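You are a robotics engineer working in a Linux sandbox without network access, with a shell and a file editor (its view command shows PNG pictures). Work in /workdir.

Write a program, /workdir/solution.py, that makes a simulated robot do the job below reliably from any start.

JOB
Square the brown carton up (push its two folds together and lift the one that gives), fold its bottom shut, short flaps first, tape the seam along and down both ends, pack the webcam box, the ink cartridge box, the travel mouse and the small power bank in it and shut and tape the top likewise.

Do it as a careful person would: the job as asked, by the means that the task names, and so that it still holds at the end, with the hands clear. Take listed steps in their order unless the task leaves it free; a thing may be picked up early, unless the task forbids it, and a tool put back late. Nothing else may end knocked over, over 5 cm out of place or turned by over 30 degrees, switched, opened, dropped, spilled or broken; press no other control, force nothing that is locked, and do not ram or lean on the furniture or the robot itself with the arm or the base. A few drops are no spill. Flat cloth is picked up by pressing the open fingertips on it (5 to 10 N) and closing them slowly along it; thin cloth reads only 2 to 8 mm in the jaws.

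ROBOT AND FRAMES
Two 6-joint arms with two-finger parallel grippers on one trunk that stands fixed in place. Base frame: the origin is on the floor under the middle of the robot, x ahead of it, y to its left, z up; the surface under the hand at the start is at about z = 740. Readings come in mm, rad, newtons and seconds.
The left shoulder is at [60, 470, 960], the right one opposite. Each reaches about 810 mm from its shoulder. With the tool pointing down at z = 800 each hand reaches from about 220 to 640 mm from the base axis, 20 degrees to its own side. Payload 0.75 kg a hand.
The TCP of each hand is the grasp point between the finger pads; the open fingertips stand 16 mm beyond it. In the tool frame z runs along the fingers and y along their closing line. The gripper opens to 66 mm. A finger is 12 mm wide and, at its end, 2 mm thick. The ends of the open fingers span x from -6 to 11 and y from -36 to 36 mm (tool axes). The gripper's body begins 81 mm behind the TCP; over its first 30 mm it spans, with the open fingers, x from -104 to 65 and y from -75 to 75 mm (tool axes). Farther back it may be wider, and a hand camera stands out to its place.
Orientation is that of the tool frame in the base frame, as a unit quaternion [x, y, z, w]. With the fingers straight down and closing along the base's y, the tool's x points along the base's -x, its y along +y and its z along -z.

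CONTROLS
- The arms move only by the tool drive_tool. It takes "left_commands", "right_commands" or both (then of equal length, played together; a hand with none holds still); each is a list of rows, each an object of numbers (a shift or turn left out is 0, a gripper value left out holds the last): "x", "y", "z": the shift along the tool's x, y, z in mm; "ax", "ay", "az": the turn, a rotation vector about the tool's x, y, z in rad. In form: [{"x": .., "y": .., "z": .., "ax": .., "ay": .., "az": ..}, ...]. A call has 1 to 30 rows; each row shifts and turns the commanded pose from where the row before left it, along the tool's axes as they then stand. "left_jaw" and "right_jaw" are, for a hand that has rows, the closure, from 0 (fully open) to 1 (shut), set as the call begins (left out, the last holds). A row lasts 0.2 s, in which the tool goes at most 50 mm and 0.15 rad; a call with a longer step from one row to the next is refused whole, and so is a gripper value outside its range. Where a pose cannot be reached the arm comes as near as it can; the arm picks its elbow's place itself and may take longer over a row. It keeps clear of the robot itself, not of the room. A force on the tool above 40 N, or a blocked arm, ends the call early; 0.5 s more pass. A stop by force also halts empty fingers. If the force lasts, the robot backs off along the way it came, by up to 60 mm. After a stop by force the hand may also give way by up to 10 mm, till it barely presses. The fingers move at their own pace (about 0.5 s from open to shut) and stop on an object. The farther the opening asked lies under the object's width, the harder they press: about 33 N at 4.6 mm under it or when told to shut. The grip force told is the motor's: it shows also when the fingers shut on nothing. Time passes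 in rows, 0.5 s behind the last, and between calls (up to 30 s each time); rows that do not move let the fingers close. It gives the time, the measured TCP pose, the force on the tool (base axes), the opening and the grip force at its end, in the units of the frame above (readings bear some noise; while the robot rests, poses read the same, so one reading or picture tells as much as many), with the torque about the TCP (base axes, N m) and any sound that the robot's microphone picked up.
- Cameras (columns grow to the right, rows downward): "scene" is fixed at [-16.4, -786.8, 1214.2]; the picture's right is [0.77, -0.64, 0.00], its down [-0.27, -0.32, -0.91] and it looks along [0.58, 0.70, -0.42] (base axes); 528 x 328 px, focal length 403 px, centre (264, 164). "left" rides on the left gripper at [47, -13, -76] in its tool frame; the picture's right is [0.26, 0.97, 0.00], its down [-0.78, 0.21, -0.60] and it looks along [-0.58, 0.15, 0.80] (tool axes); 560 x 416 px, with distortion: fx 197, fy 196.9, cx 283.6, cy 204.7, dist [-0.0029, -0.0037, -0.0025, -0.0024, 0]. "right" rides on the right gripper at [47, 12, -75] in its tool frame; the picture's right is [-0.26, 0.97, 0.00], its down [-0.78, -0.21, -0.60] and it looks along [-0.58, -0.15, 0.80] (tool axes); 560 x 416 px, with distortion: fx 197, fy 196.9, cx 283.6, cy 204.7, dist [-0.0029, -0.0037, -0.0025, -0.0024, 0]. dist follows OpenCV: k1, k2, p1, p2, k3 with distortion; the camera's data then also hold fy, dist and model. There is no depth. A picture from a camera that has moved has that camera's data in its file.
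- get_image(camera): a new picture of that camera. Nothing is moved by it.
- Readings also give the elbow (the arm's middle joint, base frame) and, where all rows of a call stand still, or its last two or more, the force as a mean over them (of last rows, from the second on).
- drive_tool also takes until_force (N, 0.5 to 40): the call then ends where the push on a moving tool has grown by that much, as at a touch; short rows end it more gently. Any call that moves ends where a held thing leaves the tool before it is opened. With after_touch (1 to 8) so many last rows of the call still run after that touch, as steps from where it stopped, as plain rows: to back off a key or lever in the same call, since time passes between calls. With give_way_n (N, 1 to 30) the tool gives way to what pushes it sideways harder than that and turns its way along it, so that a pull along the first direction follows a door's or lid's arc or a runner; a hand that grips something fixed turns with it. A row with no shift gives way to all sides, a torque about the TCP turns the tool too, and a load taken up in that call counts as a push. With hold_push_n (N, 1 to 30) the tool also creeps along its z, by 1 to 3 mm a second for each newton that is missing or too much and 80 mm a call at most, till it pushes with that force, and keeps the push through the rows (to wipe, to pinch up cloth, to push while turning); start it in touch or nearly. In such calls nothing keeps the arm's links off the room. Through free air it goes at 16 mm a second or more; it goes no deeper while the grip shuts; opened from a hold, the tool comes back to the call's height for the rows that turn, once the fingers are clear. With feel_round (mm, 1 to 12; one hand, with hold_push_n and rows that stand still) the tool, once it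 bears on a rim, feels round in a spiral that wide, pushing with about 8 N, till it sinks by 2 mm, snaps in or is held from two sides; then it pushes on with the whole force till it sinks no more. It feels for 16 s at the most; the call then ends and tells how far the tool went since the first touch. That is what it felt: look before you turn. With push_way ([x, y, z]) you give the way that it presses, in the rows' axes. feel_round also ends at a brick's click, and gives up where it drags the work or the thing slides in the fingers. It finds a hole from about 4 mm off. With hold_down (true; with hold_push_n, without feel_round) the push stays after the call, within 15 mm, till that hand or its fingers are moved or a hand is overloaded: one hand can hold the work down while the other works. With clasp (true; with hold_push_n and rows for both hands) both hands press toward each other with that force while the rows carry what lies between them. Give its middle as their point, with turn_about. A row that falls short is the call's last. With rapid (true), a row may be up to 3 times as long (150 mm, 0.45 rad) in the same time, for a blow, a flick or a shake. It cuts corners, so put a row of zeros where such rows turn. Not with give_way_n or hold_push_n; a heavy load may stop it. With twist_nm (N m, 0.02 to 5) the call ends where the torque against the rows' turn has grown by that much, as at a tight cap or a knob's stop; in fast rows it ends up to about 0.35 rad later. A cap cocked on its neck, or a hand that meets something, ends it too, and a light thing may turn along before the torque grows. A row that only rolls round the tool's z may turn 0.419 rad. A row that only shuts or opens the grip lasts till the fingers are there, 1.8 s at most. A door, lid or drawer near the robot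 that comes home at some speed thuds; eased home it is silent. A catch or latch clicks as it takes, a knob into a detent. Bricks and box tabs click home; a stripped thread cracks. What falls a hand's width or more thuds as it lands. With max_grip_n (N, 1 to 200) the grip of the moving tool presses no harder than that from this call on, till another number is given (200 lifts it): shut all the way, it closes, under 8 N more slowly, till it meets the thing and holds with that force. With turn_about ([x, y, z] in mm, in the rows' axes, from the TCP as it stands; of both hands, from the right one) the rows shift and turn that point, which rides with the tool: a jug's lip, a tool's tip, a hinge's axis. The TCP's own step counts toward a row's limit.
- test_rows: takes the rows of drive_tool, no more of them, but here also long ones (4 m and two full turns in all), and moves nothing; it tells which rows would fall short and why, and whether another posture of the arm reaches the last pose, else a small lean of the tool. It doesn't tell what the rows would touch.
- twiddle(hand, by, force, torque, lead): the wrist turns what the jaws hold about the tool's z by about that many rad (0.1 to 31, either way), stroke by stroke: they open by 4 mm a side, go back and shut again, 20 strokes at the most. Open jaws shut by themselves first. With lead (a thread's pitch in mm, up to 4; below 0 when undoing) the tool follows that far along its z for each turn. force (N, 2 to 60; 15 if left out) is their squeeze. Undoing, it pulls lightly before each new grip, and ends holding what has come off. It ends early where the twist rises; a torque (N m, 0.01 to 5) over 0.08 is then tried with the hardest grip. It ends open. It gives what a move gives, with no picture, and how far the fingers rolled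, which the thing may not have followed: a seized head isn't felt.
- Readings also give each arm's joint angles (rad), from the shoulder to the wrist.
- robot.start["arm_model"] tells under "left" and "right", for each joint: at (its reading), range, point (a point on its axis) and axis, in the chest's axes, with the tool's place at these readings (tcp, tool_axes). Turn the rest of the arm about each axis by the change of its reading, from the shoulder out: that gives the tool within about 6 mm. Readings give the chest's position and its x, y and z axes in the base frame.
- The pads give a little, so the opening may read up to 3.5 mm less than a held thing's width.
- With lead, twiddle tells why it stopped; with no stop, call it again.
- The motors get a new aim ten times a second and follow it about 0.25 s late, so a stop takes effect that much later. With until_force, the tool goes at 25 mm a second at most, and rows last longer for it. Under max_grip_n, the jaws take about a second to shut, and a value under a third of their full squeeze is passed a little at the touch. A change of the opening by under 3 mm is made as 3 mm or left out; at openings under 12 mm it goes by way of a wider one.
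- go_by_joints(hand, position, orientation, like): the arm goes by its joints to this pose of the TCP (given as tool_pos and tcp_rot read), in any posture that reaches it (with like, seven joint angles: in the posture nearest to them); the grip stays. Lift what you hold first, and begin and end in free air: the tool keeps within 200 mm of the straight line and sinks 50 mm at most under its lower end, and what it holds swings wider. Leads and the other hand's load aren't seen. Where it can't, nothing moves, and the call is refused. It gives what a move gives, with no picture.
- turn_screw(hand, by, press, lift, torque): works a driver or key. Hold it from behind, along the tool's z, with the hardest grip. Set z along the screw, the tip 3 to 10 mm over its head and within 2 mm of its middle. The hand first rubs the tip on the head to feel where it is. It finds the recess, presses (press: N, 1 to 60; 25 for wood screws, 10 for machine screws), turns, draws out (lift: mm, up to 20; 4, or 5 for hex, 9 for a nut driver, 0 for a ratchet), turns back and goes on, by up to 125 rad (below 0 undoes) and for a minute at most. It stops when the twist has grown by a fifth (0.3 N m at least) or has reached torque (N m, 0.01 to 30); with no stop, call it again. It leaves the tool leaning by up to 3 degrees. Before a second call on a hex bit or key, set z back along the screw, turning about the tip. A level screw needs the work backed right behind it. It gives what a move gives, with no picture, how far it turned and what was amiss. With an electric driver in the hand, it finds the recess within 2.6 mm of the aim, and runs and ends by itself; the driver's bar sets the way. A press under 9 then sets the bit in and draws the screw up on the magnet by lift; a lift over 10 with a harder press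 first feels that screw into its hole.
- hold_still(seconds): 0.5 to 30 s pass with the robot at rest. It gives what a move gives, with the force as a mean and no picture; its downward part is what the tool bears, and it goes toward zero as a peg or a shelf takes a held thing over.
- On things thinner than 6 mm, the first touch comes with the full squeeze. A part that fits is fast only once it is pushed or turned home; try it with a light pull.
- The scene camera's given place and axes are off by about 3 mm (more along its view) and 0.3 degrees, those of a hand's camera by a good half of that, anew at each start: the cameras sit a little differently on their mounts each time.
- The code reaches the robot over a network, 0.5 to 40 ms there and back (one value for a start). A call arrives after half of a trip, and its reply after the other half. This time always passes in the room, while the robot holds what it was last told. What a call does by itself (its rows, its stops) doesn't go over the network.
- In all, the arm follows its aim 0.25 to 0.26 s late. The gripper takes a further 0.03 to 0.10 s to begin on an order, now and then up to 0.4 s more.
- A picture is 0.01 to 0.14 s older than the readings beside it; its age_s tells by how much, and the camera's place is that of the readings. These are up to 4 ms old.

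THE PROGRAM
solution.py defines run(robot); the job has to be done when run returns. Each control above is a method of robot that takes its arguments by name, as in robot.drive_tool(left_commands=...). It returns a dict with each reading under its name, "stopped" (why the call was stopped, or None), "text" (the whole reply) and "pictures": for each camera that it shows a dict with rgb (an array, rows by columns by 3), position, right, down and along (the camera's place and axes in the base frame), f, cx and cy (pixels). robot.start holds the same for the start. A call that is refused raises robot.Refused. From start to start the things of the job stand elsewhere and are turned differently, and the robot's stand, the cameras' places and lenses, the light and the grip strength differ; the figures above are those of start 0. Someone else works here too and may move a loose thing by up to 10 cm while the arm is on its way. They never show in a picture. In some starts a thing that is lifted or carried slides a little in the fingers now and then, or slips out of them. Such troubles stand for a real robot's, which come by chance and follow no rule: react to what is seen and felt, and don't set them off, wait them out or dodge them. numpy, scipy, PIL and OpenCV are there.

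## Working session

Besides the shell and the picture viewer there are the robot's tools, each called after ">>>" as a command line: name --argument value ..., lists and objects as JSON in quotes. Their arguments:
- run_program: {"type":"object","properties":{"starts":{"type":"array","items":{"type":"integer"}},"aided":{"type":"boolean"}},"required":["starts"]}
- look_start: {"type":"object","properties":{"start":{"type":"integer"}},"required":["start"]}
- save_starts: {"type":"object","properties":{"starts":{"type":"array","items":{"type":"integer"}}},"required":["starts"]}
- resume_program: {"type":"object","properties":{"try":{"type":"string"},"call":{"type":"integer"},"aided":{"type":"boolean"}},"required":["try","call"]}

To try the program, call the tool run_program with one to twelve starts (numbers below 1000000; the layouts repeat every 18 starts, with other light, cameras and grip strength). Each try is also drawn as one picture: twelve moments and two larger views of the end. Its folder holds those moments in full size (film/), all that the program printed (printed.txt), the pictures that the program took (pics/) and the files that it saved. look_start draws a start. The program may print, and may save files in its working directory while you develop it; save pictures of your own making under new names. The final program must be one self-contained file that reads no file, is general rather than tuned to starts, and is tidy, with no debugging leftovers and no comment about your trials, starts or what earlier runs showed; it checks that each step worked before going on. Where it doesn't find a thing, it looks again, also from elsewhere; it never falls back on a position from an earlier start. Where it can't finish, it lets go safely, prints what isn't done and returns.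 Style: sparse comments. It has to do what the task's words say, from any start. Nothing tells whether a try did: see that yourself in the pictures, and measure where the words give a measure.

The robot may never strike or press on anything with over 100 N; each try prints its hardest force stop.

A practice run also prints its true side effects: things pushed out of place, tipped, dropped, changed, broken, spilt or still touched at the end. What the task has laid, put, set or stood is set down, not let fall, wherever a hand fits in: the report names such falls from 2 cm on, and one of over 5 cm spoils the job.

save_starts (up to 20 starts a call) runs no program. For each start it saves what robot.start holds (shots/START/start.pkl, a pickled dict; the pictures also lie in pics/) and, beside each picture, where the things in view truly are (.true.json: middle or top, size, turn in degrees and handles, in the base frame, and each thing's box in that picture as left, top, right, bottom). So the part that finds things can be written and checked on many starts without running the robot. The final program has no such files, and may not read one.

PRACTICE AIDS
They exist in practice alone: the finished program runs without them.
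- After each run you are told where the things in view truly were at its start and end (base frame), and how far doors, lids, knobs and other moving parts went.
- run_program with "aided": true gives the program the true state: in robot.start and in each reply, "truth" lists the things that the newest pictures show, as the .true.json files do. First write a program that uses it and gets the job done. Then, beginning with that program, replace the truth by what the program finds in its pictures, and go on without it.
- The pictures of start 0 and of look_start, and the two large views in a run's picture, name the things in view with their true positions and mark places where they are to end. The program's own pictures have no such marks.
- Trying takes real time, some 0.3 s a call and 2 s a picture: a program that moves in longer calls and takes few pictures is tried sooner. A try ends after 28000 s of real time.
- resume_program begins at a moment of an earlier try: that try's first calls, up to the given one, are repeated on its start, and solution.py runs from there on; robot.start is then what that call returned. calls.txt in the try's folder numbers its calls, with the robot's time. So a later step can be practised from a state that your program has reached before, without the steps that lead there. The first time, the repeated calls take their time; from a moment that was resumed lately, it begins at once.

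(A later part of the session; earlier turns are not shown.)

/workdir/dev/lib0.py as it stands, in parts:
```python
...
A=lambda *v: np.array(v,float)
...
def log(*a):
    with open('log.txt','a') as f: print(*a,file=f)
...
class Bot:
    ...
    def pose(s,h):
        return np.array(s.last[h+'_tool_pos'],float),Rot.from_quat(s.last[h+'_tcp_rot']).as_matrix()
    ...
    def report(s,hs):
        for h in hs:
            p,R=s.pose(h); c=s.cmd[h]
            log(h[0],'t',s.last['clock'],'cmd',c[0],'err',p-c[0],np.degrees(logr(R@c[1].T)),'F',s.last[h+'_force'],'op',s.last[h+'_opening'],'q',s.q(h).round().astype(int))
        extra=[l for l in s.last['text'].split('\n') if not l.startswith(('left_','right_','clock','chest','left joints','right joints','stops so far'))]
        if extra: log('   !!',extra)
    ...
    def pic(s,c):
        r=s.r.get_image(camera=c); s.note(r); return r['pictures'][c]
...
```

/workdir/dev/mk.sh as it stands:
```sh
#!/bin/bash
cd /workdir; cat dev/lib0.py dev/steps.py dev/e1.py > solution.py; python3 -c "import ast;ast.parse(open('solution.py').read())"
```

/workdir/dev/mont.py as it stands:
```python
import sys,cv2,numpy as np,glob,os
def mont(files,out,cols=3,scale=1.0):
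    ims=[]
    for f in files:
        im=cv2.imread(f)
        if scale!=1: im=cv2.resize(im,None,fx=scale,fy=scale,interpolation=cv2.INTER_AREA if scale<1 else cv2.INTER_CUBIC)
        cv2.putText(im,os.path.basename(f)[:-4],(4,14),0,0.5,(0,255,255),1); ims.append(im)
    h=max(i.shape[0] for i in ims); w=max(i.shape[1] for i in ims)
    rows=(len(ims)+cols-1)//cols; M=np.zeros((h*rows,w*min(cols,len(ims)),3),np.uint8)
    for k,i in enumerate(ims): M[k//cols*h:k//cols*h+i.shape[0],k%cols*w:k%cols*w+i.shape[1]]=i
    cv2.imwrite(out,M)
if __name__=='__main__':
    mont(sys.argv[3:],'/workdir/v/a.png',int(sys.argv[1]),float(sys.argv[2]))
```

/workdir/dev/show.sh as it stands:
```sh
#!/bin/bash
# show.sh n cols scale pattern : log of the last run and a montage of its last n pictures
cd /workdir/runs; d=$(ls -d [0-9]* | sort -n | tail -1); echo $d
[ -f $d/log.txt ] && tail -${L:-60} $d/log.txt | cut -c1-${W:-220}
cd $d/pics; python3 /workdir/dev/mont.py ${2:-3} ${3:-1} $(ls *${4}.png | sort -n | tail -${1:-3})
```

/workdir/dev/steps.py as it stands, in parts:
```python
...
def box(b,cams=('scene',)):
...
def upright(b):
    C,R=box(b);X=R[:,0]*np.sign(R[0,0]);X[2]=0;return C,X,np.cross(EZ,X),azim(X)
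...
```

```bash
cd /workdir; W=150 dev/show.sh 9 3 0.8 scene
```

```text
043_start17
r t 331.3 cmd [ 506.2 -548.   763. ] err [12.4 -2.9  9.7] [-0.3 -1.7  0.1] F [1.0, -1.4, 1.4] op 21.9 q [ -10   37   92    0   49 -173]
r t 332.8 cmd [ 506.2 -548.   763. ] err [11.7 -0.7  9.5] [-0.1 -1.5  0.1] F [-3.1, 0.8, 2.0] op 65.9 q [ -10   37   92    0   49 -173]
   grip 0.0
{'name': 'blue tape gun', 'centre': [575.0, -550.0, 769.0], 'size': [307.0, 125.0, 58.0], 'yaw': -14.0, 'tilt': 0, 'foot_top_z': [740.0, 798.0], 'hand
  box [385.2 -30.6 866.5] X [ 86.9 -49.5   0. ] Z [  -0.1   -0.1 -100. ] n 7 res 1.9
l t 340.1 cmd [ 350.  220. 1020.] err [-3.8 -0.4  1.3] [-0.6  0.4 -0.5] F [-1.8, 1.4, -0.5] op 65.9 q [ 41  -8 109   1  59   1]
   grip 0.0
l t 342.0 cmd [465.5 110.2 941.9] err [ -4.3   1.  -10.8] [ 1.   0.4 -0.4] F [-13.0, 5.3, 1.0] op 65.9 q [23 44 66 59 86 70]
r t 342.8 cmd [ 400. -400.  950.] err [ 3.  -1.4  3.6] [-0.5 -0.9  0. ] F [-7.5, -3.0, -2.1] op 65.9 q [ 12   1 109  -1  69  22]
   grip 0.0
r t 346.2 cmd [ 304.9 -171.5  941.9] err [ 0.9 -1.7 -7.3] [-0.9  0.8 -0.3] F [8.0, 3.6, -2.5] op 65.9 q [ 43  -7 146 137  22  31]
  box [385.3 -30.7 866.3] X [ 86.9 -49.5   0.2] Z [   0.1   -0.3 -100. ] n 6 res 1.6
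l t 350.7 cmd [399.3  22.4 874. ] err [ 33.1  33.7 -14.2] [1.5 0.4 4.8] F [1.6, 14.0, -1.9] op 65.9 q [30 50 70 63 75 65]
r t 350.7 cmd [ 339.6 -104.5  877.8] err [  0.  -12.6  -9.9] [-1.6  1.4 -1.4] F [-13.2, -18.3, 5.1] op 65.9 q [ 47  15 136 158  31  12]
  box [386.3 -32.  870. ] X [ 87.1 -49.1   0.1] Z [ -2.2  -4.  -99.9] n 7 res 1.2
l t 351.9 cmd [399.3  22.4 899. ] err [ 32.2  33.8 -22.2] [1.7 1.  5.1] F [7.2, 8.1, -6.7] op 65.9 q [30 48 70 63 76 68]
r t 351.9 cmd [ 339.2 -104.8  902.5] err [ -0.7 -12.2 -17. ] [-1.6  1.4 -1.1] F [-4.7, -11.5, -7.9] op 65.9 q [ 47  12 136 155  28  16]
(array([385.2, -30.6, 891.5]), -29.677116599107748, 0)
  box [385.7 -33.1 869. ] X [ 87.4 -48.6   0. ] Z [ -1.6  -3.  -99.9] n 7 res 1.3
l t 354.7 cmd [393.6  62.9 935.2] err [ 32.1  30.6 -15.8] [1.6 0.6 5.3] F [13.8, 9.5, -5.7] op 65.9 q [ 27  29 108 101  58  -2]
r t 354.7 cmd [362.9 -84.5 937.7] err [ 1.2 -8.9 -8.8] [-1.3  0.8 -0.7] F [-10.2, -17.1, 4.8] op 65.9 q [ 44  15 132 155  44 -33]
(array([397.3,  -6.3, 931.9]), np.float64(-13.986882500127898), np.float64(-45.0))
  box [416.5 -15.2 868.5] X [ 93.3 -36.   -0. ] Z [  -1.    -2.5 -100. ] n 7 res 1.3
l t 357.3 cmd [397.2  70.7 925.6] err [32.2 33.2  4.7] [-0.6  0.4  5.4] F [-4.1, 20.3, 10.5] op 64.3 q [ 23  39 100 102  81 -50]
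r t 357.3 cmd [374.7 -79.8 926.9] err [-2.8 -4.7  2.9] [0.7 0.8 0.3] F [-17.0, -22.5, 12.2] op 64.0 q [ 33  30 122 128  73 -67]
(array([400.,   0., 925.]), np.float64(-10.0), np.float64(-90.0))
  box [437.5  -8.2 866.5] X [ 93.5 -35.5   0. ] Z [  -0.    -0.2 -100. ] n 7 res 1.4
l t 359.9 cmd [402.4  58.5 905.6] err [35.2 35.3  7.3] [-0.8  0.2  5.5] F [-3.1, 18.0, 10.5] op 64.5 q [ 24  46  78  77  85 -77]
r t 359.9 cmd [374.5 -84.2 906.9] err [-0.8 -2.   2.2] [0.8 0.5 0.5] F [-5.4, -11.8, 5.3] op 63.2 q [ 30  29 114 103  63 -96]
(array([398.4,  -5.7, 897.5]), np.float64(-13.483119854408457), np.float64(-135.0))
  box [459.3 -17.3 866.5] X [ 92.4 -38.3   0. ] Z [  -0.    -0.1 -100. ] n 7 res 2.2
l t 361.7 cmd [403.1  29.4 828.8] err [41.1 46.1 98.4] [ 0.8 24.5 13.4] F [-2.2, 1.2, 1.7] op 65.9 q [ 26  44  74  73  81 -93]
r t 361.7 cmd [355.3 -97.4 832.6] err [15.8 -3.  32.6] [ 9.6 24.   6.4] F [-6.1, -3.7, 3.1] op 65.9 q [  33   27  120  107   49 -116]
   !! ['stopped in row 6 (left hand): the force on the tool passed its limit at 51 N (the readings are from after the stop); the commanded pose is now
(array([395., -25., 816.]), np.float64(-24.99999999989093), np.float64(-180.0))
  box [457.8 -36.  866.5] X [ 89.5 -44.6   0. ] Z [   0.   -0. -100.] n 7 res 1.4
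l t 364.0 cmd [403.2  29.4 800.8] err [ 46.   40.3 130.5] [-4.6 17.1 11.1] F [-1.0, 0.3, 0.4] op 65.9 q [  26   44   74   75   80 -102]
r t 364.0 cmd [355.6 -97.1 804.8] err [13.8 -8.  35.6] [ 5.6 15.5  3.6] F [-4.0, -0.7, -1.7] op 65.9 q [  35   28  124  119   44 -133]
   !! ['stopped in row 9 (left hand): the force on the tool passed its limit at 40 N (the readings are from after the stop); the commanded pose is now
  box [459.7 -43.1 866.5] X [ 88.1 -47.4  -0. ] Z [  -0.1   -0.1 -100. ] n 7 res 1.5
l t 366.1 cmd [443.2  78.4 802.6] err [  5.3 -14.5 133.6] [-9.4  9.8  3.9] F [0.8, -0.8, 0.6] op 65.9 q [  27   44   73   76   79 -110]
r t 366.1 cmd [ 346.8 -128.4  802.6] err [16.7 13.7 25. ] [4.  7.8 2.2] F [-4.8, -2.6, -1.0] op 65.9 q [  37   28  128  132   43 -150]
   !! ['stopped in row 8 (left hand): the force on the tool passed its limit at 40 N (the readings are from after the stop); the commanded pose is now
l t 367.4 cmd [462.2 119.2 932.6] err [-0.7 -2.9 -7.8] [0.5 1.2 0. ] F [12.9, -5.4, -3.7] op 65.9 q [  23   41   73   61   81 -111]
r t 367.4 cmd [ 327.8 -169.2  932.6] err [ 3.   3.1 -1.2] [ 0.6 -0.2  0.3] F [5.2, 5.8, -5.2] op 65.9 q [  36   -1  141  123   30 -143]
  box [459.  -45.3 866.5] X [ 87.1 -49.1   0. ] Z [   0.    -0.1 -100. ] n 7 res 1.8
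  >>  wall 90.4 90.4 B [89.9, 89.9, 90.2, 90.2] T [-0.0, 0.0, 0.4, None] [422.0, -113.0, 866.0] -29.0 90
```

View /workdir/v/a.png

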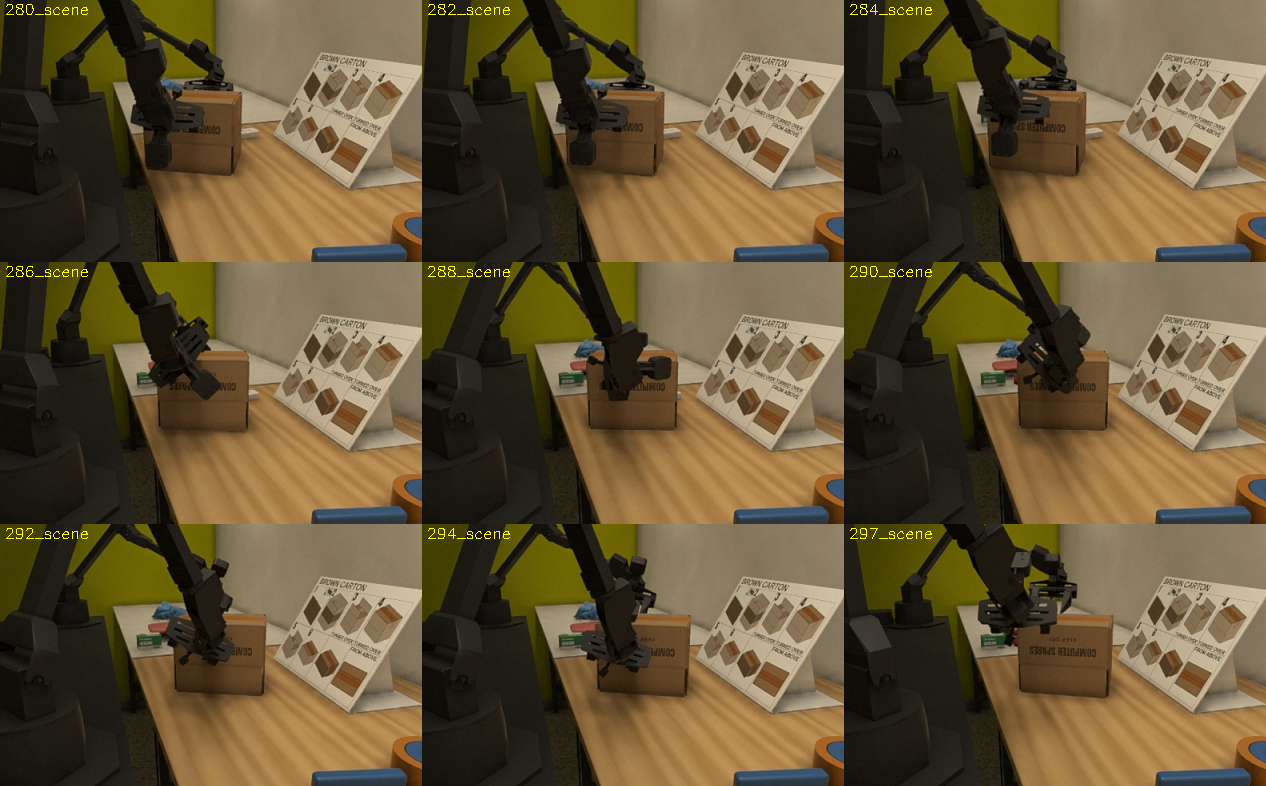

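```bash
cd /workdir; sed -n '222,236p' runs/043_start17/calls.txt | tr '\n' ';'
cat > dev/e1.py <<'E'
def run(robot):
    b=Bot(robot)
    C,X,Y,yaw=upright(b)
    def raw(dz,n,**kw):
        rows={}
        for h in('left','right'):
            d=b.pose(h)[1].T@A(0,0,dz/n);rows[h+'_commands']=[dict(zip('xyz',map(float,d)))]*n
        try: b.last=robot.drive_tool(**rows,**kw)
        except Exception as e: log('refused',e);return
        b.cmd={h:b.pose(h) for h in b.cmd};b.report(('left','right'));box(b)
    b.pic('left');b.pic('right')
    raw(25,8);b.pic('left');b.pic('right');raw(-25,8)
    raw(0,8,clasp=True,hold_push_n=10);b.pic('left');b.pic('right')
    raw(30,10,clasp=True,hold_push_n=10);b.pic('left');b.pic('right')
E
dev/mk.sh
```

```text
222 334.0 s get_image;223 339.3 s drive_tool;224 339.4 s get_image;225 340.1 s drive_tool;226 342.0 s go_by_joints;227 342.8 s drive_tool;228 346.2 s go_by_joints;229 347.6 s drive_tool;230 348.3 s drive_tool;231 348.3 s get_image;232 350.7 s drive_tool;233 350.8 s get_image;234 351.9 s drive_tool;235 351.9 s get_image;236 354.7 s drive_tool;
```

```bash
cd /workdir; cat dev/e1.py; cat dev/show.sh; ls runs | tail -5
```

```text
def run(robot):
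    b=Bot(robot)
    C,X,Y,yaw=upright(b)
    def raw(dz,n,**kw):
        rows={}
        for h in('left','right'):
            d=b.pose(h)[1].T@A(0,0,dz/n);rows[h+'_commands']=[dict(zip('xyz',map(float,d)))]*n
        try: b.last=robot.drive_tool(**rows,**kw)
        except Exception as e: log('refused',e);return
        b.cmd={h:b.pose(h) for h in b.cmd};b.report(('left','right'));box(b)
    b.pic('left');b.pic('right')
    raw(25,8);b.pic('left');b.pic('right');raw(-25,8)
    raw(0,8,clasp=True,hold_push_n=10);b.pic('left');b.pic('right')
    raw(30,10,clasp=True,hold_push_n=10);b.pic('left');b.pic('right')
#!/bin/bash
# show.sh n cols scale pattern : log of the last run and a montage of its last n pictures
cd /workdir/runs; d=$(ls -d [0-9]* | sort -n | tail -1); echo $d
[ -f $d/log.txt ] && tail -${L:-60} $d/log.txt | cut -c1-${W:-220}
cd $d/pics; python3 /workdir/dev/mont.py ${2:-3} ${3:-1} $(ls *${4}.png | sort -n | tail -${1:-3})
040_start17
041_start17
041_start3
042_start17
043_start17
```

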